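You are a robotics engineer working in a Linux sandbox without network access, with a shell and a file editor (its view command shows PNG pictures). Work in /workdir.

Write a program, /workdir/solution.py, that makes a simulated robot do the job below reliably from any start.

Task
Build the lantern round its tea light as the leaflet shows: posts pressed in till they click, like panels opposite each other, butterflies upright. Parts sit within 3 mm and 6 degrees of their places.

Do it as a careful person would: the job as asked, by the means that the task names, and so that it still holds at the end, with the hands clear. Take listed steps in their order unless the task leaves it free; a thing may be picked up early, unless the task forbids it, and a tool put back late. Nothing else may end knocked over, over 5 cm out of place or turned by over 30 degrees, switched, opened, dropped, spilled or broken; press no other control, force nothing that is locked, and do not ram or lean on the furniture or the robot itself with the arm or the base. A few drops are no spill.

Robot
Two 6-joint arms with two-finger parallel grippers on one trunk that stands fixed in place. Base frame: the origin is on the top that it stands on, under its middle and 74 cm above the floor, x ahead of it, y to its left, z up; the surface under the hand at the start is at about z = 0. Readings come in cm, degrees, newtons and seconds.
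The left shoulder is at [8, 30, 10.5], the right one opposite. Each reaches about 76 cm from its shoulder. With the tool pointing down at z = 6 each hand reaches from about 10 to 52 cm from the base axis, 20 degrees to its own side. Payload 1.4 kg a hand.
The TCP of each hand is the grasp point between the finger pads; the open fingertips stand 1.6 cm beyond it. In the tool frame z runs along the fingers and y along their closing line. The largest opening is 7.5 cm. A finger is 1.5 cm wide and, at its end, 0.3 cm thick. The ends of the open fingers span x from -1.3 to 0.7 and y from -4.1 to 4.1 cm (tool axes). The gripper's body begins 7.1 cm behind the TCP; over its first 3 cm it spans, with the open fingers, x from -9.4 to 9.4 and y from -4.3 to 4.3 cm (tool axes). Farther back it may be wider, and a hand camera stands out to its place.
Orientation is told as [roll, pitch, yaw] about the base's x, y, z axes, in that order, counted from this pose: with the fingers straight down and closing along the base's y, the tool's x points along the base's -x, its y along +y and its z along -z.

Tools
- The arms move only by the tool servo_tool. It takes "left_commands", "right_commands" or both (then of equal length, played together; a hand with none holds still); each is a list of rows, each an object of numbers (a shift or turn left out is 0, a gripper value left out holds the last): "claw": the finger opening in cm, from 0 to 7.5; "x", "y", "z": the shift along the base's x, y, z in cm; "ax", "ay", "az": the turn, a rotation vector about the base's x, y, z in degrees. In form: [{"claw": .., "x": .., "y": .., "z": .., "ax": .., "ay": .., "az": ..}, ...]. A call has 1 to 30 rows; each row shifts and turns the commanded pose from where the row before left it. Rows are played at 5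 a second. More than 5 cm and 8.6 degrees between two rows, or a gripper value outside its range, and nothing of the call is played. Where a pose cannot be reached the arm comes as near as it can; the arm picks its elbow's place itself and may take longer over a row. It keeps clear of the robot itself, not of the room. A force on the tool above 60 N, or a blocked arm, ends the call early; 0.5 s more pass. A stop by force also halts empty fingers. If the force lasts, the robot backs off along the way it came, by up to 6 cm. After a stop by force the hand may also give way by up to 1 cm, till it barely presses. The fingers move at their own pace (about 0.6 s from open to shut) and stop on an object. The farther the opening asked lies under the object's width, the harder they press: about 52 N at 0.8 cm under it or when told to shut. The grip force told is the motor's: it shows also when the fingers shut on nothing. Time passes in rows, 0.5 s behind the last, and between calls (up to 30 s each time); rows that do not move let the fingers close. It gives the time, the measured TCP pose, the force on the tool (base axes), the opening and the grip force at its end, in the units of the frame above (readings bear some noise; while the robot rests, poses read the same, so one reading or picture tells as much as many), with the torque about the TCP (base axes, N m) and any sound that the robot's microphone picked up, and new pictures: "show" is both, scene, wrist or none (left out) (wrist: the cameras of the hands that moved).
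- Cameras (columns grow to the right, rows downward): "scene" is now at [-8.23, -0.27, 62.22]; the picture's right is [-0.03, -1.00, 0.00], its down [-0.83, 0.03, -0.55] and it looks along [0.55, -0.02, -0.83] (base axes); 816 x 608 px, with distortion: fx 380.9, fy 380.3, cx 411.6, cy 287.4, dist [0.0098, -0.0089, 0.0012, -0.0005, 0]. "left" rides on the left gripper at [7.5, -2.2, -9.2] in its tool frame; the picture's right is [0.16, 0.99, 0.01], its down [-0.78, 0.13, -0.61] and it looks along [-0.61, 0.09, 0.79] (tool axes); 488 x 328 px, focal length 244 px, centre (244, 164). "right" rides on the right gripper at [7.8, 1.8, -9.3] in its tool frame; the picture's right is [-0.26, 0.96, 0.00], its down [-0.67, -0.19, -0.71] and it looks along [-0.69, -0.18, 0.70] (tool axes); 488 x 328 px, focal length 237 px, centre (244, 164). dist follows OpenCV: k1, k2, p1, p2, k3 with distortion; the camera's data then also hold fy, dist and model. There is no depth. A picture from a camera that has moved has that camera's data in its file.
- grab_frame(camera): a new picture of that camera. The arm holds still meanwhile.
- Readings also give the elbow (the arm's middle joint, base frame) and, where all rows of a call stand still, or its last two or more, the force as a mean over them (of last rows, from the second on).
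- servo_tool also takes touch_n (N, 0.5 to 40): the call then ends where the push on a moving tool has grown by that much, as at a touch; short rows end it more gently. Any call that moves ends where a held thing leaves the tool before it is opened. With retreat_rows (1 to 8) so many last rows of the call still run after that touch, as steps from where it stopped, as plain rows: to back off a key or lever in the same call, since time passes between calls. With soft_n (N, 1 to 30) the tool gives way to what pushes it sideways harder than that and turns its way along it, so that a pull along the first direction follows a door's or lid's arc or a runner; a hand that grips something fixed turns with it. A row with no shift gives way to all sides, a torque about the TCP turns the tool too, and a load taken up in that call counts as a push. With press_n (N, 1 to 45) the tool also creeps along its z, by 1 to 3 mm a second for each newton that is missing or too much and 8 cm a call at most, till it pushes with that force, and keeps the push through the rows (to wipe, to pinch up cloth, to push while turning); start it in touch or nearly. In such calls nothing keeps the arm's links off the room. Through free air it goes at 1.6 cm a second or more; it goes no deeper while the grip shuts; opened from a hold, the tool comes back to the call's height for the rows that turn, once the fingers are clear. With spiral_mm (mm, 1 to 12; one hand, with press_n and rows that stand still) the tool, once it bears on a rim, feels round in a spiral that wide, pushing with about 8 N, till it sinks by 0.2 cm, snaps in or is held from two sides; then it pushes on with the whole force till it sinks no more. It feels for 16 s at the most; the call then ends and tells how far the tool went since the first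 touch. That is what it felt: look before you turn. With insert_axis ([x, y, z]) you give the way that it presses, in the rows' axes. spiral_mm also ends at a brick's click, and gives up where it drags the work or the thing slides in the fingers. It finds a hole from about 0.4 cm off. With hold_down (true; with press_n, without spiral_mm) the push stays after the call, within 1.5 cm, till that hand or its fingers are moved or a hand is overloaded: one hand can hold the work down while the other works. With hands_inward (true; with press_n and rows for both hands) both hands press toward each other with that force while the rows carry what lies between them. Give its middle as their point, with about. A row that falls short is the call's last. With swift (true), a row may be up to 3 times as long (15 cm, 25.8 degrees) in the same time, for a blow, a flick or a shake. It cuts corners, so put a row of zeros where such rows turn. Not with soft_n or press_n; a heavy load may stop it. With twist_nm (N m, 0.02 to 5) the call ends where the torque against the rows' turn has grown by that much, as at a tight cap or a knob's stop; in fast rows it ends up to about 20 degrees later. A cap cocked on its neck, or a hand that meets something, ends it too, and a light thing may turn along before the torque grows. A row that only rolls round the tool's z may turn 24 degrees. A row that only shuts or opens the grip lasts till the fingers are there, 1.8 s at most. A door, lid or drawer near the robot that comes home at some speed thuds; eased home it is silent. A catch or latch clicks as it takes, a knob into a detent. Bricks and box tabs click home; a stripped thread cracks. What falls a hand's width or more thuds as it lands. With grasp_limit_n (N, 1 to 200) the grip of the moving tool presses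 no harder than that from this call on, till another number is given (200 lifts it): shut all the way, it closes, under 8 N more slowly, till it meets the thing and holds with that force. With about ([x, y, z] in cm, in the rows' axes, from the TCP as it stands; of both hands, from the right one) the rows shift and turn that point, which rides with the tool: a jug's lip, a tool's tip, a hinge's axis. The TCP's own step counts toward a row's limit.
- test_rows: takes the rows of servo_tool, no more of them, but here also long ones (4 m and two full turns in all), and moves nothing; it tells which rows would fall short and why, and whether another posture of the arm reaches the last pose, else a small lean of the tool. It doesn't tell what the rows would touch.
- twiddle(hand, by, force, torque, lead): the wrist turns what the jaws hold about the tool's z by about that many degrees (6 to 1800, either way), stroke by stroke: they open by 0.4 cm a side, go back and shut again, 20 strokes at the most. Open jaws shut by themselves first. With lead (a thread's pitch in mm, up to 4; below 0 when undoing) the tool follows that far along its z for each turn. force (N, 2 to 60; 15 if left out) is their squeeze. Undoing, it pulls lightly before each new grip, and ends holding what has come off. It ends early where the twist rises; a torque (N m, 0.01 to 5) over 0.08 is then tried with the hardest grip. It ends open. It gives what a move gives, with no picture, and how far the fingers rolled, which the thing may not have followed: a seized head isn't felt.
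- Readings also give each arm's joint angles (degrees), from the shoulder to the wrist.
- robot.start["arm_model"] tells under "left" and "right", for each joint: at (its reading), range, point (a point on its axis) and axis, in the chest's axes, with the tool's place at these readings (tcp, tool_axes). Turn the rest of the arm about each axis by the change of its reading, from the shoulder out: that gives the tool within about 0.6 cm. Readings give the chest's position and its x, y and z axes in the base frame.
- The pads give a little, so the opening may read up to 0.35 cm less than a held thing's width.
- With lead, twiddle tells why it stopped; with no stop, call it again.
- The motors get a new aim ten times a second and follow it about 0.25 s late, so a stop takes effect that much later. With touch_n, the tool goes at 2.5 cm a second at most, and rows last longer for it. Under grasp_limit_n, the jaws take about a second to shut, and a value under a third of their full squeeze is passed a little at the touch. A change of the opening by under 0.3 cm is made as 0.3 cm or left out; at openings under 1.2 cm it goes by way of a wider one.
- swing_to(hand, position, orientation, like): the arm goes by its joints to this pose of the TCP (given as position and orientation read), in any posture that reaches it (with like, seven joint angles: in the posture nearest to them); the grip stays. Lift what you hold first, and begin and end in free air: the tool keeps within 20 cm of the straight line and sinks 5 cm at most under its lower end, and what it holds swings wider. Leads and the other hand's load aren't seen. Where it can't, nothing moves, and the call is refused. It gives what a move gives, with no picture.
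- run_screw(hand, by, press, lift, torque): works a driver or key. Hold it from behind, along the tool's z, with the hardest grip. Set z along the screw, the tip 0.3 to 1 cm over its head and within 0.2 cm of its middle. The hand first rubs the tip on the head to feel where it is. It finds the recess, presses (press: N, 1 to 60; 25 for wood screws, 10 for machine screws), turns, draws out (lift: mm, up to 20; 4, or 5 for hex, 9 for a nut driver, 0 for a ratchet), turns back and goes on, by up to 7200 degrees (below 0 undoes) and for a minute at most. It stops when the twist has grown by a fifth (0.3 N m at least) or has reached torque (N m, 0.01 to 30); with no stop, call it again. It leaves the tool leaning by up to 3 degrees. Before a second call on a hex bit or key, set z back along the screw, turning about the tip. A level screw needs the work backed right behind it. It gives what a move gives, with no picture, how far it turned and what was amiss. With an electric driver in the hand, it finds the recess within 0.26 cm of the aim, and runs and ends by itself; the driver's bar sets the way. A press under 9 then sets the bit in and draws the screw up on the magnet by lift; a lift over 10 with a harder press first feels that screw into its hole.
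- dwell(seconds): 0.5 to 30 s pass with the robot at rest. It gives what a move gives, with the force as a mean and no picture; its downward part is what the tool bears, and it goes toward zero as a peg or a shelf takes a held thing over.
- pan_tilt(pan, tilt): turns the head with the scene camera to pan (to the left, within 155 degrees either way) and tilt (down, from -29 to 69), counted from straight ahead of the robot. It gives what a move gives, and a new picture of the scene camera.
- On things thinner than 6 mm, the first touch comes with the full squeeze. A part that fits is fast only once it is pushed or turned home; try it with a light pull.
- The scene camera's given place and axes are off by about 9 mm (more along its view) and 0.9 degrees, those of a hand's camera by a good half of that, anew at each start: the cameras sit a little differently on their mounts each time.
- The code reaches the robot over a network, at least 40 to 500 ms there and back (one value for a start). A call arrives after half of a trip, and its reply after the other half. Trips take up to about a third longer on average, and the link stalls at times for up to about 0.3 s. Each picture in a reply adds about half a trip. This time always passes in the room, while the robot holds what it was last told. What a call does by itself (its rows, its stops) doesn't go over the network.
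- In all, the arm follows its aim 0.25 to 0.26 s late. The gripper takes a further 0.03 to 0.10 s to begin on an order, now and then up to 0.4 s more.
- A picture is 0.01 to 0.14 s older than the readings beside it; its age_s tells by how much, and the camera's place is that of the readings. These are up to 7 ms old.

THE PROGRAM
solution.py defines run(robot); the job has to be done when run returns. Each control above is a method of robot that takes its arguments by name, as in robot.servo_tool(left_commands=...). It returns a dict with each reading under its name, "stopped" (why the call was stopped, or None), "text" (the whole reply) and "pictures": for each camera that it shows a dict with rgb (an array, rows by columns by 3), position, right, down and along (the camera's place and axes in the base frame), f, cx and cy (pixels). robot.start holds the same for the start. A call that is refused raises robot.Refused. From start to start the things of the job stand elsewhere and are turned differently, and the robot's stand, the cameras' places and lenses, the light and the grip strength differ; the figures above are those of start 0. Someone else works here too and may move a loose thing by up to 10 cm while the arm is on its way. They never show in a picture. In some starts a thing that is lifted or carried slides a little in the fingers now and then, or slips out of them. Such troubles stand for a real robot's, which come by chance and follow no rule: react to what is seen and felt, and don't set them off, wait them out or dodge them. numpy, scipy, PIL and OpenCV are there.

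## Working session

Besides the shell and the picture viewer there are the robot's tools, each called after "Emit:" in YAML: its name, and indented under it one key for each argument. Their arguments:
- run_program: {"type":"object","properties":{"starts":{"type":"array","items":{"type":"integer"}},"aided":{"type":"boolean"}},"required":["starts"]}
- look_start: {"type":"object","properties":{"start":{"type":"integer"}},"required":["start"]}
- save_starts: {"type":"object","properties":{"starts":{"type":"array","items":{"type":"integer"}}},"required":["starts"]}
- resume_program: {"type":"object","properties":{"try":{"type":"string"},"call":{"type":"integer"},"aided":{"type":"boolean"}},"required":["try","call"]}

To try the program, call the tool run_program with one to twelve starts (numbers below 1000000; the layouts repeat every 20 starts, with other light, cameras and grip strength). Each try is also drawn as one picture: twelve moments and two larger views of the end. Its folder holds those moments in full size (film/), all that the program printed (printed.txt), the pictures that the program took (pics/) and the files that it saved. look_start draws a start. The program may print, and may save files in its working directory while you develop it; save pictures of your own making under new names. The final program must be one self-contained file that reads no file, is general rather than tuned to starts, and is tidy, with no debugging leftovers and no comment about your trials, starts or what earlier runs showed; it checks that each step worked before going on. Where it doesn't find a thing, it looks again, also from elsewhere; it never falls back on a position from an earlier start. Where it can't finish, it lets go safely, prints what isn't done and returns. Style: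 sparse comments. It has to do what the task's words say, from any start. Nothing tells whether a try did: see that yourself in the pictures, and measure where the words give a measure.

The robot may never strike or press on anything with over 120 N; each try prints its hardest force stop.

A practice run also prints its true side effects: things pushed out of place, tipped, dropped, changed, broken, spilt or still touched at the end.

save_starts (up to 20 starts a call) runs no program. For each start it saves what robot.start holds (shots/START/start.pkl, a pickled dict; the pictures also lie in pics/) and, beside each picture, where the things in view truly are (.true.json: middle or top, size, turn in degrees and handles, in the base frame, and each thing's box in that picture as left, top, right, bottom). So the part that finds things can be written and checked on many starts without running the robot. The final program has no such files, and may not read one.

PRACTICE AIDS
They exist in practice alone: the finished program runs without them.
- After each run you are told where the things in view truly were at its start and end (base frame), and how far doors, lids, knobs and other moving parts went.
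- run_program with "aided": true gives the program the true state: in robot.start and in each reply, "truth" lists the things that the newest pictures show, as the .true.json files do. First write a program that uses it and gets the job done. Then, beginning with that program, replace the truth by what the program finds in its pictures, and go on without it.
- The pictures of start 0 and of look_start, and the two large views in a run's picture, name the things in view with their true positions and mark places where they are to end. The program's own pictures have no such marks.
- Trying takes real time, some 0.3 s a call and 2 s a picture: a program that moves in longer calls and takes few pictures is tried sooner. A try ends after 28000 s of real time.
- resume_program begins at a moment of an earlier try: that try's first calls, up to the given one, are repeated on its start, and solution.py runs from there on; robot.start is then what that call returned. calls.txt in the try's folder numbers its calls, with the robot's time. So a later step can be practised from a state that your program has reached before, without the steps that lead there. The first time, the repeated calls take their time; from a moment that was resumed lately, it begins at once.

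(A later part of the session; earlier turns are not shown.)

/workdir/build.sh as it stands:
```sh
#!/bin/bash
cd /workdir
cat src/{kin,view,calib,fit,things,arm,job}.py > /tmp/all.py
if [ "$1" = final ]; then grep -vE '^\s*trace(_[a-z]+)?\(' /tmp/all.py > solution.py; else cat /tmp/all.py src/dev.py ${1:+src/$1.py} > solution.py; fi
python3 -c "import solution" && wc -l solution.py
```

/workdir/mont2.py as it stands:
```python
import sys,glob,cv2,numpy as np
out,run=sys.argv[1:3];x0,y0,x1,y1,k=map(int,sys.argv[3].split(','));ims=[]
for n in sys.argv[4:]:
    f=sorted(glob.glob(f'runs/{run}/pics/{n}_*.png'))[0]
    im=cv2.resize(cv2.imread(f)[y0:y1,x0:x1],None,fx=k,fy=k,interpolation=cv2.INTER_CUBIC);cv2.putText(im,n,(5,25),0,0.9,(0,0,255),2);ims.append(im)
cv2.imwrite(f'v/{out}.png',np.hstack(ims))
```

View /workdir/v/a.png

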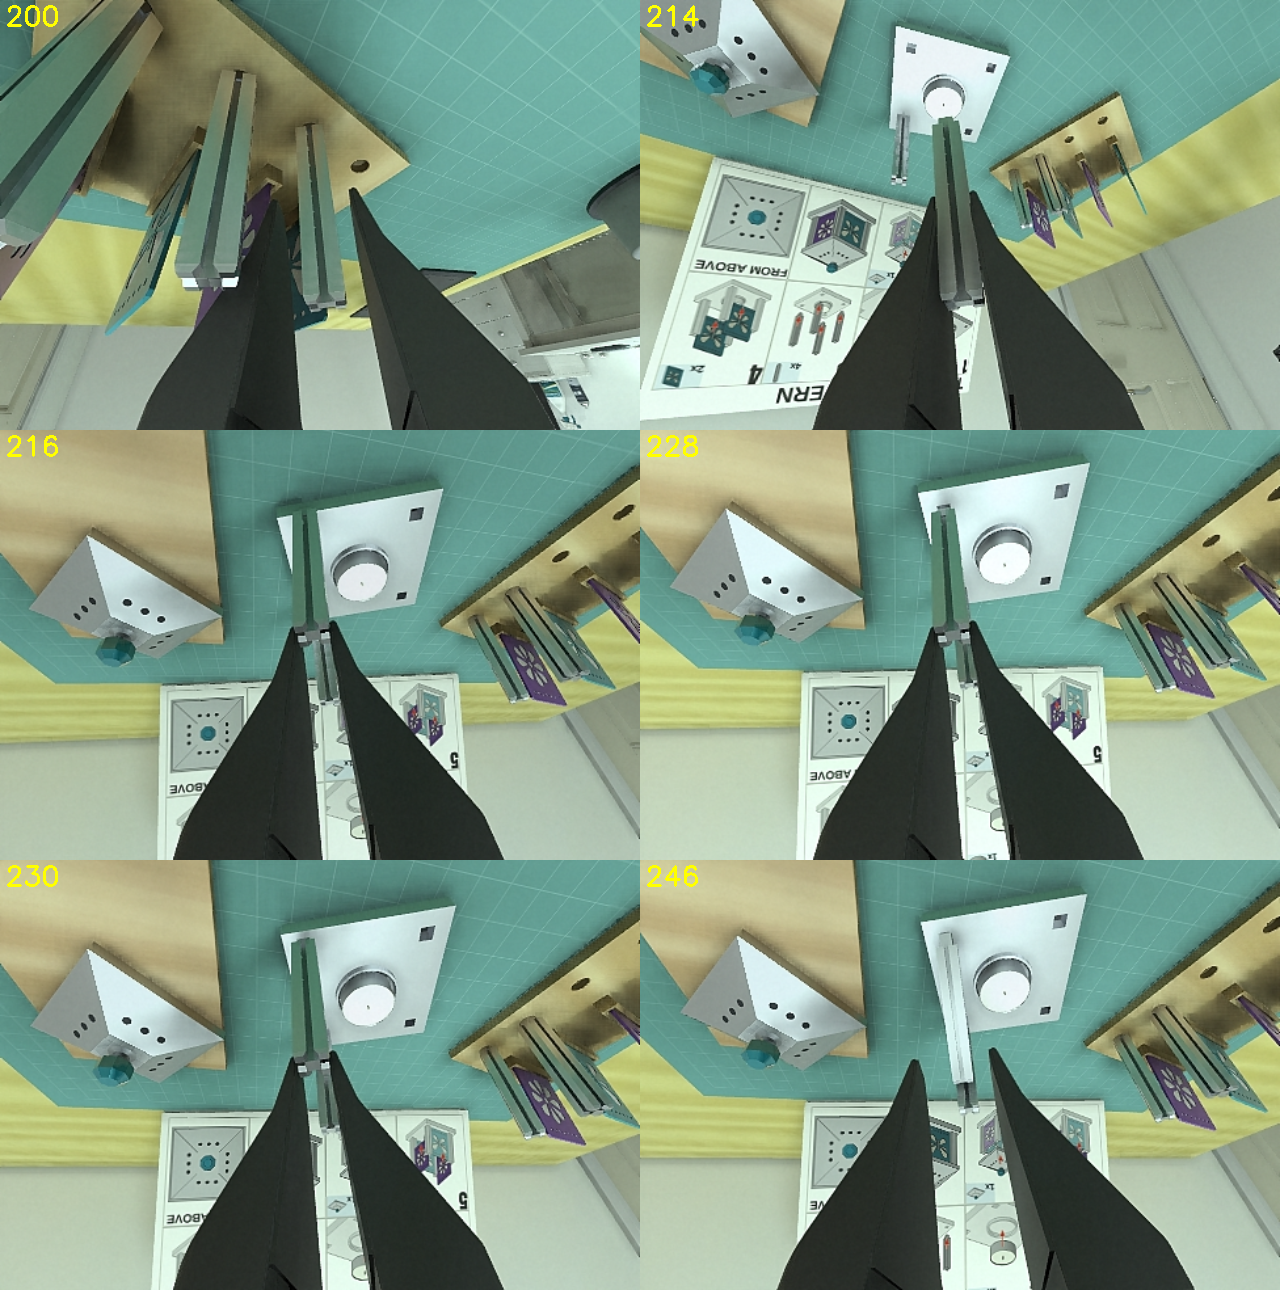

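```bash
cd /workdir && ./build.sh && cat seg.sh s1.py repro.py | head -80; python3 mont2.py b 034_start147 170,20,310,170,4 222 224 228 230
```

```text
2274 solution.py
#!/bin/bash
# seg.sh run from to [exclude-pattern]
awk "/^view $2 /{p=1} /^view $3 /{p=0} p" runs/$1/out.txt | grep -v "^play${4:+\\|$4}" | sed -E 's/ +/ /g; s/\[ /[/g' | cut -c1-130 | awk '/^view/{printf "\n%s%s%s ",$2,substr($3,1,1),($4=="True"?"":"?");next} {printf "%s; ",$0}'; echo
import sys,glob,re
# per-step summary of a batch
for d in sorted(glob.glob(f'runs/{sys.argv[1]}_*')):
    o=[];t0=0;dips=0;v=0;pl='';sl=[]
    for l in open(d+'/out.txt'):
        if l.startswith('view'): v=l.split()[1]
        if l.startswith('DIP'): dips+=1
        if l.startswith('PLAN'): pl=('L' if 'left' in l else 'R')+str(round(float(l.split()[-1])))
        if l.startswith('slide') and abs(float(l.split()[1]))>0.27: sl.append(l.split()[1])
        if l.startswith('gauge'):
            g=[float(x) for x in re.findall(r'-?\d+\.?\d*',l)]
            if g[0]>=0.6 and (max(map(abs,g[2:5]))>0.3 or abs(g[6])>3): sl.append(f'g{v}:{g[2]:.1f},{g[4]:.1f},{g[6]:.0f}')
        if l.startswith('DONE'):
            t=float(l.split()[-1]);o.append(f"{l.split()[1][:4]}@{v} {pl} {t-t0:.0f}s/{dips}"+(' '+' '.join(sl[:4]) if sl else ''));t0=t;dips=0;sl=[]
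        if l.startswith(('TROUBLE','STOP','Trace','OFFER')): o.append(f'!!{v}:'+l.strip()[:70])
    print(d[5:],' | '.join(o))
import numpy as np, solution as S, types
arm = S.Arm.__new__(S.Arm)
arm.side, arm.model, arm.refused = -1, S.Calibration(-1, np.eye(4)), [np.array([0, 25., 75, 80, 90, 0])]
arm.opening = arm.claw = 7.5; arm.load = np.zeros((0, 3))
for p in ([90, -30, 10], [30, -25, 10]):
    try: print(p, S.Builder.strain(None, arm, [S.tool_pose(p, 0, 10)], [S.TABLE], [3]))
    except Exception as e: print(p, repr(e))
```

View /workdir/v/b.png

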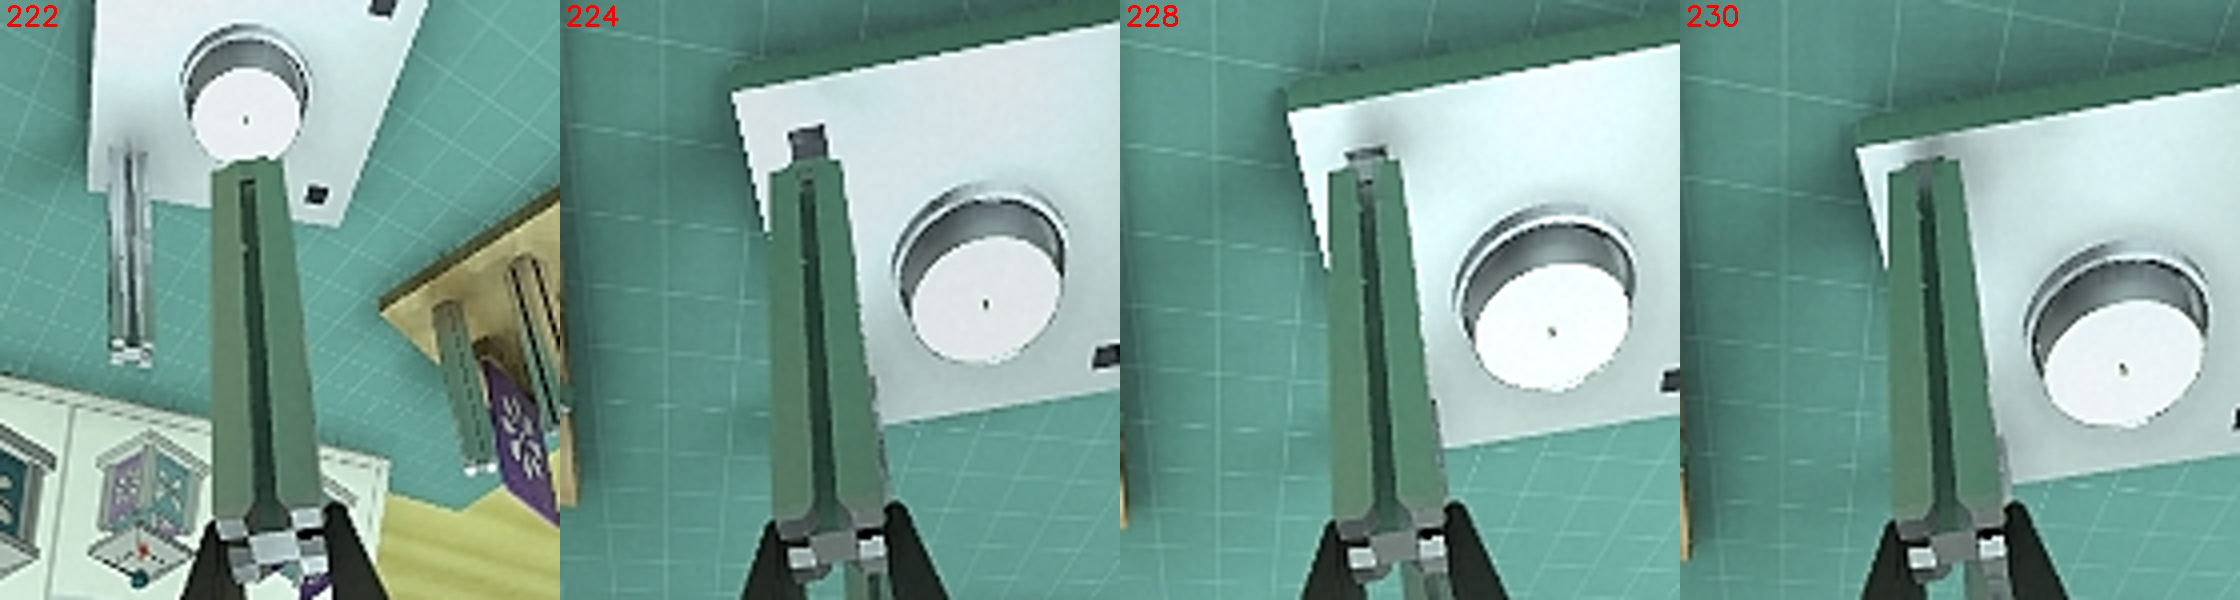

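Emit:
run_program:
  starts: [147]

```text
start 147: the program ran to its end; ended at 1908 s after 787 calls; force stops 0; side effects: none; picture: runs/035_start147/film.png
truly, at the start (base frame, cm): square lantern base middle [30.5, -13.5, 0.6], turned 11.0 degrees; teal butterfly panel middle [29.1, 10.3, 4.7], turned -114.0 degrees; purple flower panel middle [32.7, 8.7, 4.7], turned -114.0 degrees; teal butterfly panel middle [36.2, 7.1, 4.7], turned -114.0 degrees; purple flower panel middle [39.8, 5.5, 4.7], turned -114.0 degrees; white wax tea light middle [23.4, -27.6, 1.4], turned -126.0 degrees; lantern roof middle [34.0, -30.5, 3.3], turned -141.0 degrees; grooved post middle [26.2, 4.2, 4.7], turned 130.0 degrees; grooved post middle [29.8, 2.6, 4.7], turned -154.0 degrees; grooved post middle [33.3, 1.1, 4.7], turned -83.0 degrees; grooved post middle [36.9, -0.5, 4.7], turned 36.0 degrees; roof board middle [29.0, -29.6, 0.2], turned -99.0 degrees; lantern leaflet middle [58.2, -15.1, 12.1], turned -92.0 degrees; panel rack middle [33.4, 6.0, 0.8], turned -114.0 degrees; pink napkin middle [26.6, -64.2, 1.2], its own corners [[22.4, -66.7, -0.3], [18.0, -60.0, -0.3], [24.4, -52.8, -0.3], [36.3, -74.3, -0.3]], 32% lying open
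truly, at the end (base frame, cm): square lantern base middle [30.5, -13.5, 0.6], turned 11.0 degrees; teal butterfly panel middle [29.1, 10.3, 4.7], turned -114.0 degrees; purple flower panel middle [32.7, 8.7, 4.7], turned -114.0 degrees; teal butterfly panel middle [36.3, 7.1, 4.7], turned -114.0 degrees; purple flower panel middle [39.9, 5.5, 4.7], turned -114.0 degrees; white wax tea light middle [30.5, -13.6, 1.8], turned -138.0 degrees; lantern roof middle [34.0, -30.5, 3.3], turned -141.0 degrees; grooved post middle [34.7, -16.3, 4.8], turned 11.0 degrees; grooved post middle [39.7, -8.2, 0.3], turned -171.0 degrees; grooved post middle [27.7, -17.7, 4.8], turned -79.0 degrees; grooved post middle [33.3, -9.3, 4.8], turned 12.0 degrees; roof board middle [29.0, -29.6, 0.2], turned -99.0 degrees; pink napkin middle [26.6, -64.2, 1.2], its own corners [[22.4, -66.7, -0.3], [18.0, -60.0, -0.3], [24.4, -52.8, -0.3], [36.3, -74.3, -0.3]], 32% lying open; panel rack middle [33.4, 6.0, 0.8], turned -114.0 degrees; lantern leaflet middle [58.2, -15.1, 12.1], turned -92.0 degrees
Stopped: the fallen post is not to be found. Not built in: post, teal panel, teal panel, purple panel, purple panel, roof.
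```

```bash
cd /workdir && python3 s1.py 035; grep -c . runs/035_start147/out.txt; ./seg.sh 035_start147 18 75 push
```

```text
035_start147 tea@17 R3 81s/1 | post@26 R15 69s/1 | !!30:STOP stopped in row 4 (right hand): the held thing left the tool; the  | !!30:TROUBLE the right arm was stopped on its way | !!34:TROUBLE the post is not in its place | !!35:TROUBLE no arm can bring the post to its place | !!50:TROUBLE a pose is out of the right arm's reach | !!60:TROUBLE the fallen post could not be handed over as it lay | post@71 R22 416s/2 | !!77:OFFER left 1 0 [18. -4.  9.] 50 | !!90:TROUBLE the post is not in its place | !!103:TROUBLE the fallen post is not to be found | post@117 R15 489s/3 g81:-0.1,-0.0,-3 | !!126:TROUBLE the fallen post is not to be found | !!135:TROUBLE the fallen post is not to be found | !!144:TROUBLE the fallen post is not to be found | !!153:TROUBLE the fallen post is not to be found | !!162:TROUBLE the fallen post is not to be found | !!171:TROUBLE the fallen post is not to be found | !!183:TROUBLE the fallen post lies where it cannot be picked up | !!192:TROUBLE the fallen post is not to be found | !!201:TROUBLE the fallen post is not to be found | !!201:Traceback (most recent call last):
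672

18r spot post 0.81 25 [-0.09 -0.46 0. 0. 0. 66.2 ]; spot post 0.81 22 [-0.04 -0.33 0. -0. -0. 52.82]; spot post 0.85 23 [-0.01 -0.19 -0. -0. -0. 31.75]; spot post 0.76 19 [0.03 -0.04 0. 0. -0. 61.99]; PLAN post 1.81 right [-0.37 0. -2.58] 15.0; 
19r spot post 0.49 21 [-0.35 0.43 0. 0. 0. -1.23]; 
20r at [-0.01 -0.03 0.11 -0.29 0.47 0.14]; 
21r track True 0.98 175 [0.01 -0.01 -0. 0.01]; slide -0.02; gauge 0.88 23 [-0.01 -0. 0. 0.01 -0.07 -0.01]; 
22r track True 0.97 107 [-0.01 0.01 0. 0.03]; slide -0.0; 
23r track True 0.97 102 [0. -0. 0. 0.03]; slide -0.02; 
24r track True 0.97 101 [-0. 0. 0. 0.01]; slide -0.02; HOVER True [-0.51 -0.3 2.99 -1.04 2.02 -1.34]; 
25r track True 0.97 105 [-0. -0. 0. -0.02]; slide -0.02; DIP post 0 [-0.29 -0.43 -7.25 -4.93 15.11 -1.31] [-1.5 -0.4 0. ]; 
26r track True 0.9 131 [-0.05 0.02 -0. -0.61]; SEATED post None 0.79 42 [-0.01 0.01 0. 0. 0. 0.61]; DONE post 149.6; 
27r spot post 0.86 24 [0. 0.02 0. -0. -0. 88.6 ]; spot post 0.89 24 [0.01 0.01 -0. -0. 0. 1.3 ]; spot post 0.76 19 [0.01 0. 0. -0. 0. 0.01]; PLAN post 1.39 right [-0.37 0. -2.58] 15.0; 
28r spot post 0.5 26 [0.15 -0.3 0. 0. 0. 1.1 ]; 
29r at [0.05 -0. -0.09 -0.05 -0.29 -0.05]; 
30r track True 0.96 175 [0.06 -0.03 0. 0.5 ]; slide -0.0; gauge 0.88 23 [-0.01 -0.01 0. -0.24 -0.07 0.01]; STOP stopped in row 4 (right hand): the held thing left the tool; the commanded pose is now the measured one None; TROUBLE the right arm was stopped on its way ; 
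31r track True 0.82 177 [0.01 0.01 0. 0.08]; SEATED post None 0.23 10 [0.05 0.11 0. 0. -0. -1.32]; 
32r track True 0.87 174 [-0.01 -0. -0. -0.08]; SEATED post 40 0.22 6 [-0.06 -0.15 0. -0. 0. -0.75]; 
33r track True 0.75 124 [-0. 0.01 0. -0.01]; SEATED post -40 0.07 2 [0.06 0.1 0. -0. 0. 0.05]; 
34r track True 0.85 159 [-0. -0. 0. 0.04]; SEATED post 0 0.07 2 [-0.07 0.03 0. -0. -0. -0. ]; TROUBLE the post is not in its place ; 
35r spot post 0.89 24 [0.01 -0.01 -0. -0. 0. -0.13]; spot post 0.72 18 [0. -0.01 0. 0. -0. -0.76]; TROUBLE no arm can bring the post to its place ; 
36r spot post 0.25 10 [-0.95 0.36 -0. -0. -0. 49.11]; 
37r spot post 0.26 10 [-0.73 0.37 0. 0. 0. 43.29]; 
38r spot post 0.28 10 [-0.11 -0.03 -0. -0. -0. 2.55]; 
39r spot post 0.48 14 [1.39 1.08 0. -0. -0. 45.3 ]; landmark [0.01 -0. 0. ] 0.93 189; 
40l landmark [0.01 -0. 0. ] 0.96 187; 
41l landmark [-0.01 -0. -0. ] 0.92 188; 
42l landmark [0.01 -0.01 0. ] 0.96 187; 
43l 
44s candidates fallen post [(0.54, 21.0, -13.0), (0.4, 23.0, -16.0), (0.39, 29.0, -10.0), (0.39, 31.0, -28.0)]; 
45r spot fallen post 0.94 94 [0.53 -0.59 -0.37 -11.62 -1.47 -6.7 ]; 
46r spot fallen post 0.92 98 [-0.19 -0.22 0.59 6.99 3.96 2.83]; stereo 0.94 0.44 [0.09 0.01 -0.2 ] [0.53 0.38 -1.59 3.76 -0.15 1.21]; 
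47r spot fallen post 0.97 97 [-0.13 0.18 -0.05 -2.75 -2.84 -1.21]; stereo 0.91 0.47 [-0.03 -0.19 0.42] [0.04 -0.23 0.32 1.49 -0.51 0.24]; 
48r spot fallen post 0.66 84 [-0.54 0.66 0.53 14.48 -0.21 -178.92]; stereo 0.75 0.36 [0.56 -1.11 1.67] [0.43 -0.6 -0.35 1.11 1.58 0.2 ]; 
49r spot fallen post 0.76 104 [0.07 -0.07 -0.29 2.17 3.21 0.29]; stereo 0.69 0.91 [-0.09 0.11 0.21] [-0.09 0.1 0.41 1.43 2.73 0.36]; 
50r spot fallen post 0.78 98 [0.02 -0.03 0.67 21. 21.1 -176.84]; stereo 0.48 0.1 [0.49 -0.75 -1.58] [0.48 -0.73 -0.76 1.33 2.48 0.07]; TROUBLE a pose is out of the right arm's reach ; 
51s candidates fallen post [(0.54, 21.0, -13.0), (0.43, 26.0, -14.0), (0.42, 29.0, -10.0), (0.39, 13.0, 36.0)]; 
52r spot fallen post 0.97 97 [0.51 -0.61 -0.28 -11.81 -1.62 -4.3 ]; 
53r spot fallen post 0.97 101 [0.45 0.33 -1.45 9.8 -6.56 3.14]; stereo 0.94 0.41 [-0.35 -0.07 0.79] [-0.14 -0.14 0.41 5.49 2.79 2.38]; 
54r spot fallen post 0.97 99 [-0.11 0.09 0.1 -3.07 -1.83 -1.13]; stereo 0.94 0.47 [-0.02 -0.1 0.22] [0.1 -0.1 -0.05 3.21 1.59 1.12]; 
55r spot fallen post 0.63 86 [-0.14 -0.02 0.32 -5.65 -2.67 -1.29]; stereo 0.78 0.3 [0.08 -0.27 0.39] [-0.01 0.01 0.07 1.22 0.31 0. ]; 
56r spot fallen post 0.63 79 [-0.5 0.69 0.16 34.17 10.71 -175.97]; stereo 0.38 0.03 [-0.37 1.33 -2.01] [-0.42 1.05 -1.7 -21.01 -13.94 -3.59]; 
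57r spot fallen post 0.88 112 [0.54 -0.68 -0.33 -2.05 11.61 0.97]; stereo 0.58 0.93 [-0.44 0.4 0.76] [-0.6 0.45 1.53 7.52 5.81 0.99]; 
58r at [-0.01 -0.02 0.02 -0.15 0.13 0.13]; 
59r 
60r TROUBLE the fallen post could not be handed over as it lay ; 
61r spot post 0.89 24 [-0.01 -0.01 -0. -0. 0. -0.1 ]; spot post 0.68 17 [-0.01 -0. 0. 0. -0. 0.03]; PLAN post 2.03 right [-0.42 0. -2.63] 22.0; 
62r spot post 0.77 36 [-0.07 0. -0. 0. -0. 0.1 ]; 
63r at [0. -0.03 -0.07 0.21 0.16 -0.03]; 
64r track True 0.97 166 [0.01 0. -0. -0.01]; slide -0.0; gauge 0.87 27 [0.02 0.01 0.01 0.15 -0.6 -0.04]; 
65r track True 0.98 163 [0.01 0. 0. 0.01]; slide -0.0; 
66r track True 0.98 155 [0. -0. -0. 0.02]; slide -0.0; HOVER True [-0.46 -0.24 2.8 -1.83 2.06 -1.24]; 
67r track True 0.98 154 [0. 0. -0. 0.]; slide -0.0; DIP post 0 [-1.91 -0.78 -1.26 -10.06 24.27 -1.13] [-1.6 -0.3 1.2]; 
68r track True 0.98 156 [-0. 0. -0. -0.01]; slide -0.0; 
69r track True 0.98 159 [0. -0.01 0. 0.02]; slide -0.0; HOVER True [1.92 0.44 1.14 -2.33 5.74 -1.49]; 
70r track True 0.98 157 [0. 0. 0. -0.01]; slide -0.0; DIP post 1 [0.99 0.06 -7.24 -8.38 21.62 -1.49] [-1.2 -0.7 0.5]; 
71r track True 0.96 157 [-0.01 0. 0. 0. ]; SEATED post None 0.78 39 [-0.1 0.01 0. 0. 0. -0.27]; DONE post 566.1; 
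72s candidates fallen post [(0.58, 16.0, 6.0), (0.42, 29.0, -10.0), (0.38, 32.0, -30.0), (0.37, 13.0, 37.0)]; 
73l spot fallen post 0.97 96 [0.29 0.25 -0.57 2.54 17.77 -173.65]; 
74l spot fallen post 0.94 93 [0.24 0.28 0.06 -5.03 1.77 -4.9 ]; stereo 0.91 0.47 [-0.04 -0.31 -0.67] [-0.01 -0.18 -0.5 -3.55 -0.64 0.1 ]; 
```

```bash
cd /workdir && ./seg.sh 035_start147 75 136 ; ./seg.sh 035_start147 171 184
```

```text
75l spot fallen post 0.97 100 [0.13 -0.12 -0.35 0.29 -1.21 0.87]; stereo 0.93 0.47 [-0.12 0.06 0.28] [-0.14 0.11 0.33 -1.12 -1.03 -1.07]; 
76l spot fallen post 0.87 76 [0.02 0.26 0.27 -0.7 -0.17 -0.14]; stereo 0.89 0.6 [-0.02 -0.24 -0.29] [0. -0.15 -0.23 -1.36 -0.36 -0.2 ]; 
77l at [-0.01 0.04 0. -0.95 -0.46 -0.37]; OFFER left 1 0 [18. -4. 9.] 50; 
78r spot post 0.93 42 [0.03 0.13 0.02 -0.25 0.18 -0.8 ]; PLAN post 1.16 right [-0.37 0. -2.58] 15.0; 
79r spot post 0.62 78 [-0.09 -0.33 -0. -1.38 0.2 0.87]; stereo 0.72 0.81 [0.08 0.34 -0.01] [0.1 0.33 -0. -0.99 -0.43 1.05]; 
80r at [-0.06 0. -0. -0.11 -0.06 -0.06]; 
81r track True 0.98 199 [-0.02 -0.01 -0. -0.07]; slide -0.0; slips 0.2 0.58 0.88; gauge 0.88 23 [-0.15 -0.01 -0. -0.12 -3.26 -0.03]; 
82r track True 0.97 89 [0.01 0.01 0. 0.15]; slide -0.0; 
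83r track True 0.96 79 [-0. -0. -0. 0.]; slide -0.0; 
84r track True 0.96 79 [0. -0. -0. 0.01]; slide -0.0; 
85r track True 0.96 78 [-0. 0. 0. 0.03]; slide -0.0; HOVER True [-0.81 -0.44 3.02 -1.71 5.94 -1.34]; 
86r track True 0.96 79 [-0. 0. -0. -0.04]; slide -0.0; DIP post 0 [-2.33 -1.12 -2.53 -6.82 16.99 -0.84] [-0.3 -1. 1.2]; push 6 [-0.3 -1. 1.2] [32.15 -10.13 7.91] []; push 12 [1.53 0.78 10.07] [32.13 -10.15 7.89] []; push 18 [1.69 0.42 16.06] [32.1 -10.19 7.82] []; push 24 [1.34 0.43 20.99] [32.1 -10.21 7.82] []; push 30 [0.04 -0.47 25.34] [32. -10.33 7.64] []; push 36 [-0.49 -0.97 28.33] [31.94 -10.38 7.31] []; push 42 [1.35 0.19 35.49] [31.9 -10.39 7.27] []; push 48 [1.13 -0.61 39.86] [31.86 -10.42 7.22] []; push 54 [0.51 -0.64 45.01] [31.85 -10.45 7.19] []; 
87r track True 0.6 120 [-0.01 0.05 -0. -0.8 ]; SEATED post None 0.28 32 [0.03 0.07 0. 0. -0. -1.78]; 
88r track True 0.83 115 [0.02 -0.07 0. 0.44]; SEATED post 40 0.28 19 [0.29 -0.07 0. -0. -0. -0.02]; 
89r track True 0.81 131 [-0.04 0.06 -0. -0.35]; SEATED post -40 0.29 20 [0.02 0.21 0. 0. -0. -1.8 ]; 
90r track True 0.8 105 [0.03 -0.01 0. 0.22]; SEATED post 0 0.18 12 [0.05 -0.04 0. 0. -0. 0.7 ]; TROUBLE the post is not in its place ; 
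91r spot post 0.42 31 [0.98 -1.12 -0.04 1.55 -1.43 37.2 ]; 
92r spot post 0.43 32 [0.79 -1.15 -0.02 1.36 -0.4 35.46]; 
93r spot post 0.41 29 [1.41 0.95 0.04 1.8 2.36 17.74]; 
94r spot post 0.4 31 [-1.08 0.49 -0.11 -2.12 -5.59 46.58]; 
95s candidates fallen post [(0.42, 31.0, -28.0), (0.41, 28.0, -10.0), (0.41, 38.0, -9.0), (0.37, 12.0, 36.0)]; candidates post [(0.36, 30.0, -9.0), (0.34, 31.0, -9.0), (0.34, 32.0, -8.0), (0.33, 31.0, -8.0)]; 
96s candidates fallen post [(0.41, 30.0, -28.0), (0.41, 38.0, -9.0), (0.39, 28.0, -10.0), (0.37, 13.0, 36.0)]; candidates post [(0.36, 30.0, -9.0), (0.34, 33.0, -8.0), (0.34, 32.0, -8.0), (0.34, -10.0, 6.0)]; 
97r candidates fallen post [(0.45, 25.0, -16.0), (0.4, 30.0, -33.0), (0.39, 28.0, -10.0), (0.39, 36.0, -9.0)]; candidates post [(0.5, 29.0, -14.0), (0.45, 30.0, -14.0), (0.43, 31.0, -14.0), (0.38, 28.0, -29.0)]; 
98l candidates fallen post [(0.49, 28.0, -10.0), (0.39, 33.0, -10.0), (0.37, -10.0, -36.0), (0.37, 39.0, -9.0)]; candidates post [(0.44, 27.0, -6.0), (0.38, 28.0, -6.0), (0.36, 26.0, -6.0), (0.35, 28.0, -6.0)]; 
99r candidates fallen post [(0.39, 39.0, -9.0), (0.38, 30.0, -33.0), (0.37, 31.0, -28.0), (0.35, 36.0, -9.0)]; candidates post [(0.56, 30.0, -15.0), (0.52, 32.0, -15.0), (0.45, 31.0, -15.0), (0.44, 33.0, -15.0)]; 
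100l candidates fallen post [(0.33, 19.0, -26.0), (0.32, 25.0, 6.0), (0.32, 27.0, 2.0), (0.27, 30.0, -10.0)]; candidates post [(0.44, 6.0, 2.0), (0.38, 6.0, 1.0), (0.34, 3.0, -28.0), (0.31, 4.0, -23.0)]; 
101r candidates fallen post [(0.52, 37.0, -9.0), (0.43, 34.0, -10.0), (0.38, 41.0, -9.0), (0.32, 27.0, 1.0)]; candidates post [(0.46, 34.0, -11.0), (0.45, 33.0, -11.0), (0.44, 32.0, -11.0), (0.42, 35.0, -11.0)]; 
102l candidates fallen post [(0.31, 2.0, -6.0), (0.3, 19.0, -24.0), (0.29, 25.0, 7.0), (0.29, 24.0, 4.0)]; candidates post [(0.32, 6.0, 6.0), (0.3, 10.0, -23.0), (0.29, 10.0, -18.0), (0.28, 10.0, -24.0)]; 
103l candidates fallen post [(0.48, 29.0, -9.0), (0.42, 32.0, -9.0), (0.35, 34.0, -12.0), (0.32, 39.0, -8.0)]; candidates post [(0.41, 32.0, -1.0), (0.4, 30.0, -1.0), (0.39, 33.0, -1.0), (0.36, 32.0, -1.0)]; TROUBLE the fallen post is not to be found ; 
104l spot post 0.89 24 [-0.01 0.04 0. 0. -0. 0.76]; PLAN post 2.44 right [-0.37 0. -2.58] 15.0; 
105r spot post 0.85 41 [0. -0.04 -0. 0. -0. -0.04]; 
106r at [0.05 -0. 0. -0.18 -0.2 0.08]; 
107r track True 0.97 199 [0. -0.04 0. 0.36]; slide -0.0; gauge 0.88 23 [0. -0.01 0. -0.13 -0.29 0.01]; 
108r track True 0.97 85 [0.01 0.01 0. 0.17]; slide -0.0; 
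109r track True 0.95 77 [0. 0. -0. -0.05]; slide -0.0; HOVER True [-0.74 0.23 2.36 0.27 4.47 4. ]; 
110r track True 0.96 79 [-0. -0. 0. 0.02]; slide -0.0; DIP post 0 [-1.41 -0.16 -0.24 -4.77 15.35 3.74] [-1.1 -1.6 0.6]; 
111r track True 0.96 78 [0. -0. -0. -0.03]; slide -0.0; 
112r track True 0.96 77 [0. -0. 0. 0.03]; slide -0.0; 
113r track True 0.96 78 [-0. -0. 0. 0.01]; slide -0.0; 
114r track True 0.96 78 [0. -0. 0. 0.03]; slide -0.0; 
115r track True 0.96 78 [0. 0. -0. -0.03]; slide -0.0; HOVER True [0.81 0.22 2.35 -6.12 14.87 3.06]; 
116r track True 0.96 79 [0. 0. -0. -0.03]; slide -0.0; DIP post 1 [0.01 -0.21 -4.75 -10.62 23.93 3.23] [-0.3 -0.2 0.2]; push 6 [-0.3 -0.2 0.2] [32.36 -9.94 7.68] []; push 12 [0.14 0.12 3.16] [32.35 -9.99 7.33] []; push 18 [0.14 0.26 9.74] [32.34 -10.02 7.27] []; 
117r track True 0.75 138 [-0.11 0.05 -0. -0.14]; SEATED post None 0.73 38 [-0. -0.05 0. 0. 0. 0.58]; DONE post 1055.5; 
118s candidates fallen post [(0.41, 31.0, -28.0), (0.38, 25.0, -15.0), (0.37, 13.0, 36.0), (0.34, 9.0, 38.0)]; candidates post [(0.38, 33.0, -8.0), (0.38, 34.0, -8.0), (0.37, 32.0, -8.0), (0.36, 33.0, -8.0)]; 
119s candidates fallen post [(0.42, 30.0, -28.0), (0.36, 13.0, 37.0), (0.36, 25.0, -15.0), (0.36, 28.0, -10.0)]; candidates post [(0.38, 32.0, -8.0), (0.38, 33.0, -8.0), (0.36, 32.0, -8.0), (0.35, 35.0, -8.0)]; 
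120r candidates fallen post [(0.45, 25.0, -16.0), (0.41, 38.0, -10.0), (0.38, 30.0, -33.0), (0.37, 31.0, -28.0)]; candidates post [(0.47, 29.0, -14.0), (0.46, 31.0, -14.0), (0.43, 32.0, -14.0), (0.42, 30.0, -14.0)]; 
121l candidates fallen post [(0.47, 38.0, -9.0), (0.37, 27.0, -15.0), (0.36, 28.0, -10.0), (0.35, -10.0, -38.0)]; candidates post [(0.42, 28.0, -6.0), (0.41, 27.0, -6.0), (0.4, 29.0, -6.0), (0.39, 30.0, -6.0)]; 
122r candidates fallen post [(0.45, 38.0, -10.0), (0.38, 31.0, -28.0), (0.37, 30.0, -33.0), (0.34, 41.0, -9.0)]; candidates post [(0.53, 30.0, -16.0), (0.51, 34.0, -15.0), (0.51, 32.0, -15.0), (0.49, 31.0, -16.0)]; 
123l candidates fallen post [(0.31, 19.0, -26.0), (0.3, 25.0, 6.0), (0.28, 27.0, 2.0), (0.28, 19.0, -28.0)]; candidates post [(0.42, 6.0, 1.0), (0.39, 6.0, 0.0), (0.33, 3.0, -28.0), (0.3, 4.0, -23.0)]; 
124r candidates fallen post [(0.46, 38.0, -9.0), (0.35, 41.0, -9.0), (0.34, 34.0, -0.0), (0.31, 30.0, 0.0)]; candidates post [(0.5, 35.0, -11.0), (0.46, 35.0, -11.0), (0.44, 34.0, -11.0), (0.44, 36.0, -10.0)]; 
125l candidates fallen post [(0.32, 2.0, -6.0), (0.32, 25.0, 8.0), (0.31, 25.0, -13.0), (0.3, 19.0, -24.0)]; candidates post [(0.36, 6.0, 6.0), (0.3, 6.0, 7.0), (0.29, 10.0, -18.0), (0.29, 10.0, -22.0)]; 
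126l candidates fallen post [(0.52, 38.0, -8.0), (0.43, 34.0, -8.0), (0.4, 31.0, -9.0), (0.35, 41.0, -8.0)]; candidates post [(0.47, 32.0, -0.0), (0.44, 33.0, -0.0), (0.43, 35.0, 0.0), (0.43, 32.0, 0.0)]; TROUBLE the fallen post is not to be found ; 
127s candidates fallen post [(0.41, 31.0, -28.0), (0.38, 10.0, 38.0), (0.37, 25.0, -15.0), (0.36, 9.0, -38.0)]; candidates post [(0.38, 33.0, -8.0), (0.38, 32.0, -8.0), (0.35, 32.0, -8.0), (0.35, 34.0, -8.0)]; 
128s candidates fallen post [(0.41, 30.0, -28.0), (0.38, 13.0, 36.0), (0.37, 25.0, -15.0), (0.35, 28.0, -10.0)]; candidates post [(0.38, 33.0, -8.0), (0.37, 32.0, -8.0), (0.36, 34.0, -8.0), (0.35, 34.0, -8.0)]; 
129r candidates fallen post [(0.45, 25.0, -16.0), (0.43, 38.0, -10.0), (0.39, 30.0, -33.0), (0.37, 31.0, -28.0)]; candidates post [(0.51, 32.0, -14.0), (0.49, 30.0, -14.0), (0.47, 33.0, -14.0), (0.46, 31.0, -14.0)]; 
130l candidates fallen post [(0.48, 38.0, -9.0), (0.38, 29.0, -10.0), (0.37, 25.0, -14.0), (0.36, -10.0, -38.0)]; candidates post [(0.45, 27.0, -6.0), (0.43, 28.0, -6.0), (0.42, 29.0, -6.0), (0.37, 29.0, -6.0)]; 
131r candidates fallen post [(0.46, 38.0, -10.0), (0.39, 30.0, -33.0), (0.37, 31.0, -28.0), (0.34, 41.0, -9.0)]; candidates post [(0.55, 30.0, -16.0), (0.51, 33.0, -15.0), (0.5, 32.0, -15.0), (0.48, 31.0, -16.0)]; 
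132l candidates fallen post [(0.33, 19.0, -26.0), (0.3, 25.0, 6.0), (0.29, 27.0, 2.0), (0.29, 19.0, -28.0)]; candidates post [(0.44, 6.0, 1.0), (0.4, 6.0, 0.0), (0.34, 3.0, -28.0), (0.29, 4.0, -23.0)]; 
133r candidates fallen post [(0.45, 38.0, -9.0), (0.36, 41.0, -9.0), (0.32, 34.0, -0.0), (0.31, 30.0, 0.0)]; candidates post [(0.48, 35.0, -11.0), (0.45, 36.0, -10.0), (0.44, 34.0, -11.0), (0.43, 35.0, -11.0)]; 
134l candidates fallen post [(0.31, 2.0, -6.0), (0.31, 25.0, 8.0), (0.3, 24.0, 4.0), (0.29, 19.0, -26.0)]; candidates post [(0.33, 6.0, 6.0), (0.29, 6.0, 7.0), (0.27, 10.0, -17.0), (0.27, 10.0, -16.0)]; 
135l candidates fallen post [(0.51, 38.0, -8.0), (0.44, 34.0, -8.0), (0.39, 31.0, -9.0), (0.37, 41.0, -8.0)]; candidates post [(0.47, 33.0, -0.0), (0.46, 32.0, -0.0), (0.44, 32.0, 0.0), (0.43, 34.0, -0.0)]; TROUBLE the fallen post is not to be found ; 

171l candidates fallen post [(0.51, 38.0, -8.0), (0.44, 35.0, -8.0), (0.4, 30.0, -9.0), (0.36, 41.0, -8.0)]; candidates post [(0.48, 32.0, 0.0), (0.46, 32.0, -0.0), (0.44, 33.0, -0.0), (0.42, 35.0, 0.0)]; TROUBLE the fallen post is not to be found ; 
172s candidates fallen post [(0.41, 30.0, -28.0), (0.37, 10.0, 38.0), (0.36, 25.0, -15.0), (0.36, 28.0, -10.0)]; candidates post [(0.38, 32.0, -8.0), (0.38, 33.0, -8.0), (0.37, 32.0, -8.0), (0.35, 34.0, -8.0)]; 
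173s candidates fallen post [(0.41, 31.0, -28.0), (0.37, 13.0, 36.0), (0.36, 25.0, -15.0), (0.35, 9.0, -38.0)]; candidates post [(0.38, 33.0, -8.0), (0.38, 32.0, -8.0), (0.35, 32.0, -8.0), (0.35, 34.0, -8.0)]; 
174r candidates fallen post [(0.45, 25.0, -16.0), (0.44, 38.0, -10.0), (0.38, 30.0, -33.0), (0.37, 27.0, 0.0)]; candidates post [(0.5, 30.0, -14.0), (0.5, 31.0, -14.0), (0.48, 32.0, -14.0), (0.44, 29.0, -15.0)]; 
175l candidates fallen post [(0.47, 38.0, -9.0), (0.36, 29.0, -10.0), (0.35, 27.0, -15.0), (0.35, -10.0, -38.0)]; candidates post [(0.43, 27.0, -6.0), (0.4, 28.0, -6.0), (0.39, 28.0, -6.0), (0.37, 29.0, -6.0)]; 
176r candidates fallen post [(0.46, 38.0, -10.0), (0.39, 30.0, -33.0), (0.38, 31.0, -28.0), (0.35, 34.0, -30.0)]; candidates post [(0.55, 30.0, -16.0), (0.53, 33.0, -15.0), (0.48, 32.0, -16.0), (0.48, 34.0, -15.0)]; 
177l candidates fallen post [(0.34, 19.0, -27.0), (0.31, 25.0, 6.0), (0.3, 27.0, 2.0), (0.26, 23.0, 4.0)]; candidates post [(0.44, 6.0, 1.0), (0.41, 6.0, 0.0), (0.35, 3.0, -28.0), (0.3, 2.0, -2.0)]; 
178r candidates fallen post [(0.44, 38.0, -9.0), (0.36, 41.0, -8.0), (0.33, 34.0, -0.0), (0.32, 28.0, 1.0)]; candidates post [(0.49, 35.0, -11.0), (0.46, 35.0, -10.0), (0.44, 36.0, -11.0), (0.39, 34.0, -11.0)]; 
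179l candidates fallen post [(0.31, 19.0, -24.0), (0.31, 25.0, 7.0), (0.31, 24.0, 4.0), (0.28, 2.0, -5.0)]; candidates post [(0.37, 6.0, 6.0), (0.3, 10.0, -16.0), (0.29, 6.0, 7.0), (0.29, 10.0, -23.0)]; 
180l candidates fallen post [(0.53, 38.0, -8.0), (0.42, 34.0, -8.0), (0.4, 29.0, -9.0), (0.37, 41.0, -8.0)]; 
181r spot fallen post 0.94 94 [0.63 -1.26 -0.37 1.83 6.75 8.93]; 
182r spot fallen post 0.96 69 [0.43 0.47 0.18 16.7 0.7 175.36]; stereo 0.89 0.55 [0.13 -0. -0.18] [0.56 -0.02 -0.77 0.78 -4.36 0.51]; 
183r spot fallen post 0.94 98 [-0.84 -0.04 -0.13 -7.09 0.32 -177.06]; stereo 0.9 0.63 [-0.1 -0.29 0.46] [-0.29 -0.12 0.13 0.81 -4.77 -2.9 ]; TROUBLE the fallen post lies where it cannot be picked up ; 
```

```bash
cd /workdir && cat v1.py; cat v2.py | head -30
```

```text
from lib import *
# usage: v1.py rundir i j k ... : montage of logged views with the models drawn in
def draw(o,k=1.6):
    v=mk(o);segs=[]
    cls={c.__name__:c for c in (Leaflet,Lantern,Rack,Post,TeaLight,Roof)}
    for c,n,T,kk,w in o['things']:
        t=Panel(T,kk,n.split()[-2]) if 'Panel' in c else cls[c.replace('Lying','')](T,kk)
        if 'Lying' in c: t=t.fallen()
        for f,e in t.edges(apply(inv(T),v.eye)/kk):
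            e=apply(T,e*kk)
            segs+=[s[:2] for s in e if ((s[:2]-v.eye)@v.T[:3,2]>1).all()]
    return crop(v,(v.w/2,v.h/2),v.w/2,v.h/2,k*488/v.w,segs)
if __name__=='__main__':
    L=pickle.load(open(f'runs/{sys.argv[1]}/log.pkl','rb'))
    ims=[cv2.resize(draw(L[int(i)]),(640,430)) for i in sys.argv[2:]]
    for im,i in zip(ims,sys.argv[2:]): cv2.putText(im,i,(5,25),0,0.9,(0,255,255),2)
    while len(ims)%2 and len(ims)>1: ims.append(ims[0]*0)
    cv2.imwrite('v/a.png',np.vstack([np.hstack(ims[i:i+2]) for i in range(0,len(ims),2)]))
from lib import *
# usage: v2.py kind run:i ... zoom on held part with the hold of the next view
ims=[]
for a in sys.argv[1:]:
    n,r,i=a.split(':');L=pickle.load(open(f'runs/{r}/log.pkl','rb'));o=L[int(i)];v=mk(o);k=[t for t in o['things'] if t[0]=='Lantern'][0][3]
    T=v.tool@L[int(i)+1]['hold'];m=HeldPost(T,k) if n=='post' else Panel(T,k,n)
    segs=[s[:2] for f,e in m.edges(apply(inv(T),v.eye)/k) for s in apply(T,e*k)]
    pts=np.vstack([v.project(np.linspace(*s,5 if n=='post' else 14)) for s in segs])
    c=v.project(apply(v.tool,[0,0,0.5]));im=crop(v,c,32,100,4,pts=pts,gain=1.3) if n=='post' else crop(v,c-[0,30],45,140.7,2.845,pts=pts,gain=1.3);cv2.putText(im,i,(5,25),0,0.9,(0,255,255),2);ims.append(im[:800])
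cv2.imwrite('v/a.png',np.hstack(ims))
```

View /workdir/runs/035_start147/film.png

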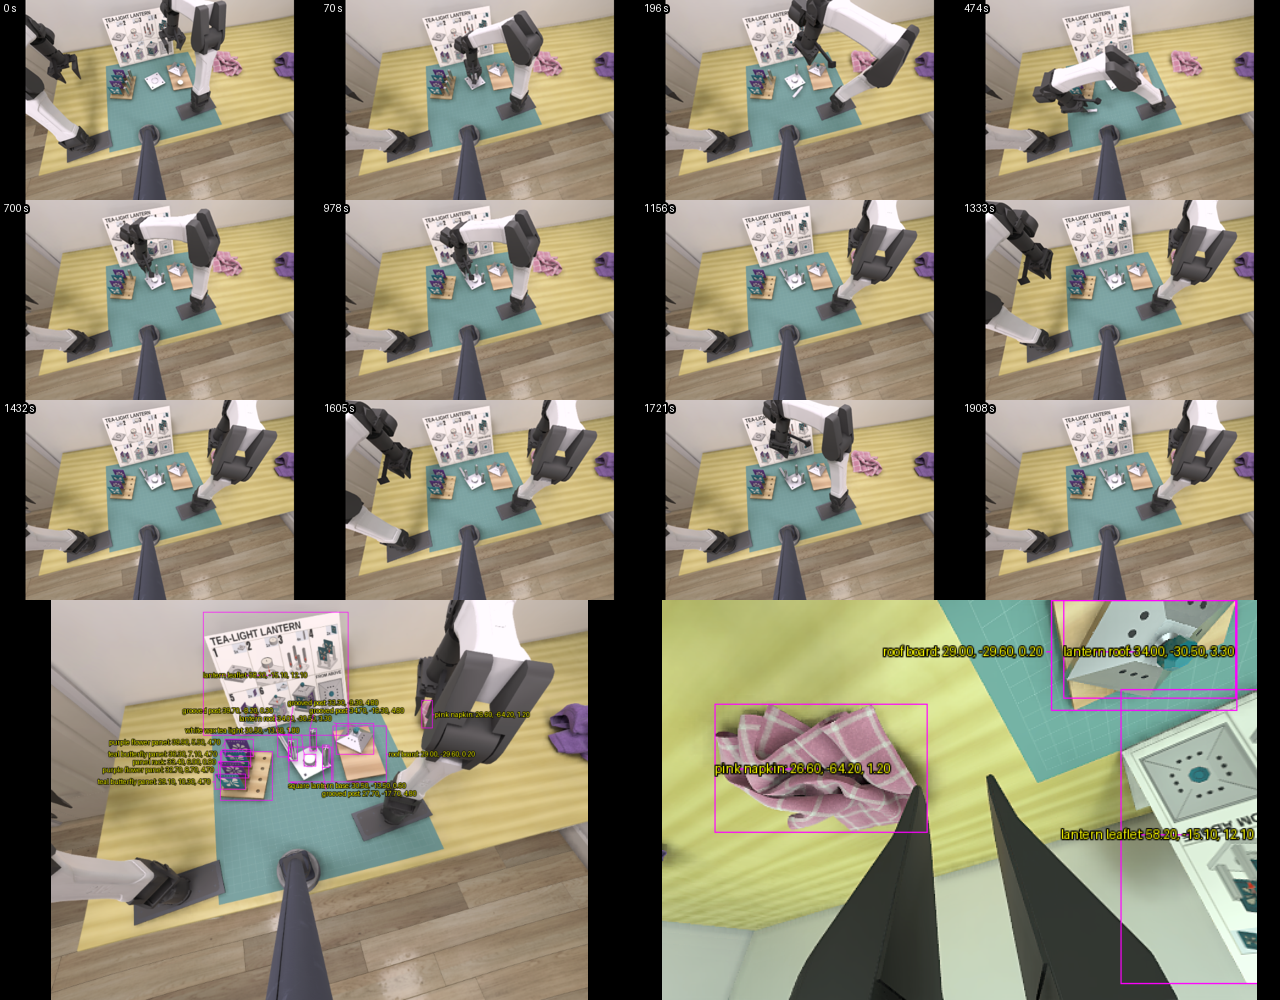

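```bash
cd /workdir && cat > t76.py <<'E'
import glob,re,numpy as np
rows=[]
for d in sorted(glob.glob('runs/0[23]*/out.txt')):
    if d<'runs/022': continue
    L=open(d).read().split('\n')
    for i,l in enumerate(L):
        if l.startswith('DIP post'):
            g=[float(x) for x in re.findall(r'-?\d+\.?\d*',l)]
            pushes=[]
            for m in L[i+1:]:
                if m.startswith('push'): pushes.append([float(x) for x in re.findall(r'-?\d+\.?\d*',m)][:7])
                elif m.startswith('STOP'): pass
                else: break
            nxt=next((m for m in L[i+1:] if m.startswith(('DONE','TROUBLE','DIP'))),'')
            rows.append((-g[3]/10,np.hypot(g[1],g[2])/10,d[5:17],int(g[0]),len(pushes),nxt[:40],(pushes[0][6]-pushes[-1][6]) if pushes else 0))
rows.sort()
print(len(rows))
dep=np.array([r[0] for r in rows])
print(np.histogram(dep,np.arange(-0.4,1.05,0.05)))
for r in rows:
    if 0.12<r[0]<0.42 or r[4]>=8 or 'TROUBLE' in r[5]: print('%.2f lat %.2f %s miss#%d pushes %d %s sank %.2f'%r)
E
python3 t76.py; python3 v1.py 035_start147 85 86 87 88
```

```text
283
(array([ 0,  0,  0,  0,  0,  0,  0,  2, 34, 31,  8,  0,  2,  1,  2,  3,  4,
        8, 16, 24, 36, 18, 32, 25, 22, 14,  1,  0,  0]), array([-4.00000000e-01, -3.50000000e-01, -3.00000000e-01, -2.50000000e-01,
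       -2.00000000e-01, -1.50000000e-01, -1.00000000e-01, -5.00000000e-02,
       -1.11022302e-16,  5.00000000e-02,  1.00000000e-01,  1.50000000e-01,
        2.00000000e-01,  2.50000000e-01,  3.00000000e-01,  3.50000000e-01,
        4.00000000e-01,  4.50000000e-01,  5.00000000e-01,  5.50000000e-01,
        6.00000000e-01,  6.50000000e-01,  7.00000000e-01,  7.50000000e-01,
        8.00000000e-01,  8.50000000e-01,  9.00000000e-01,  9.50000000e-01,
        1.00000000e+00,  1.05000000e+00]))
0.13 lat 0.21 035_start147 miss#0 pushes 0 DIP post 1 [ 0.99  0.06 -7.24 -8.38 21.6 sank 0.00
0.24 lat 0.13 027_start9/o miss#0 pushes 0 DIP post 1 [ 1.31  0.44 -5.76 -5.09  9.9 sank 0.00
0.24 lat 0.06 022_start7/o miss#0 pushes 0 DIP post 1 [ 2.29  0.5  -8.75 -4.67 11.4 sank 0.00
0.25 lat 0.26 035_start147 miss#0 pushes 9 TROUBLE the post is not in its place  sank 0.72
0.33 lat 0.06 023_start83/ miss#1 pushes 3 DONE post 485.9 sank 0.23
0.34 lat 0.02 028_start96/ miss#1 pushes 6 DONE post 586.3 sank 0.92
0.36 lat 0.06 028_start86/ miss#0 pushes 6 DONE post 386.1 sank 0.80
0.40 lat 0.02 029_start90/ miss#1 pushes 3 DONE post 217.1 sank 0.27
0.40 lat 0.02 028_start91/ miss#1 pushes 4 DONE post 253.7 sank 0.24
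0.41 lat 0.06 030_start106 miss#1 pushes 2 DONE post 318.1 sank 0.07
0.70 lat 0.40 027_start14/ miss#0 pushes 9 TROUBLE the post is not in its place  sank 0.77
0.72 lat 0.08 022_start12/ miss#0 pushes 6 TROUBLE the post did not click sank 1.27
0.73 lat 0.43 027_start14/ miss#0 pushes 9 TROUBLE the post is not in its place  sank 0.78
0.88 lat 0.23 022_start7/o miss#1 pushes 5 TROUBLE a pose is out of the left arm's  sank 1.13
```

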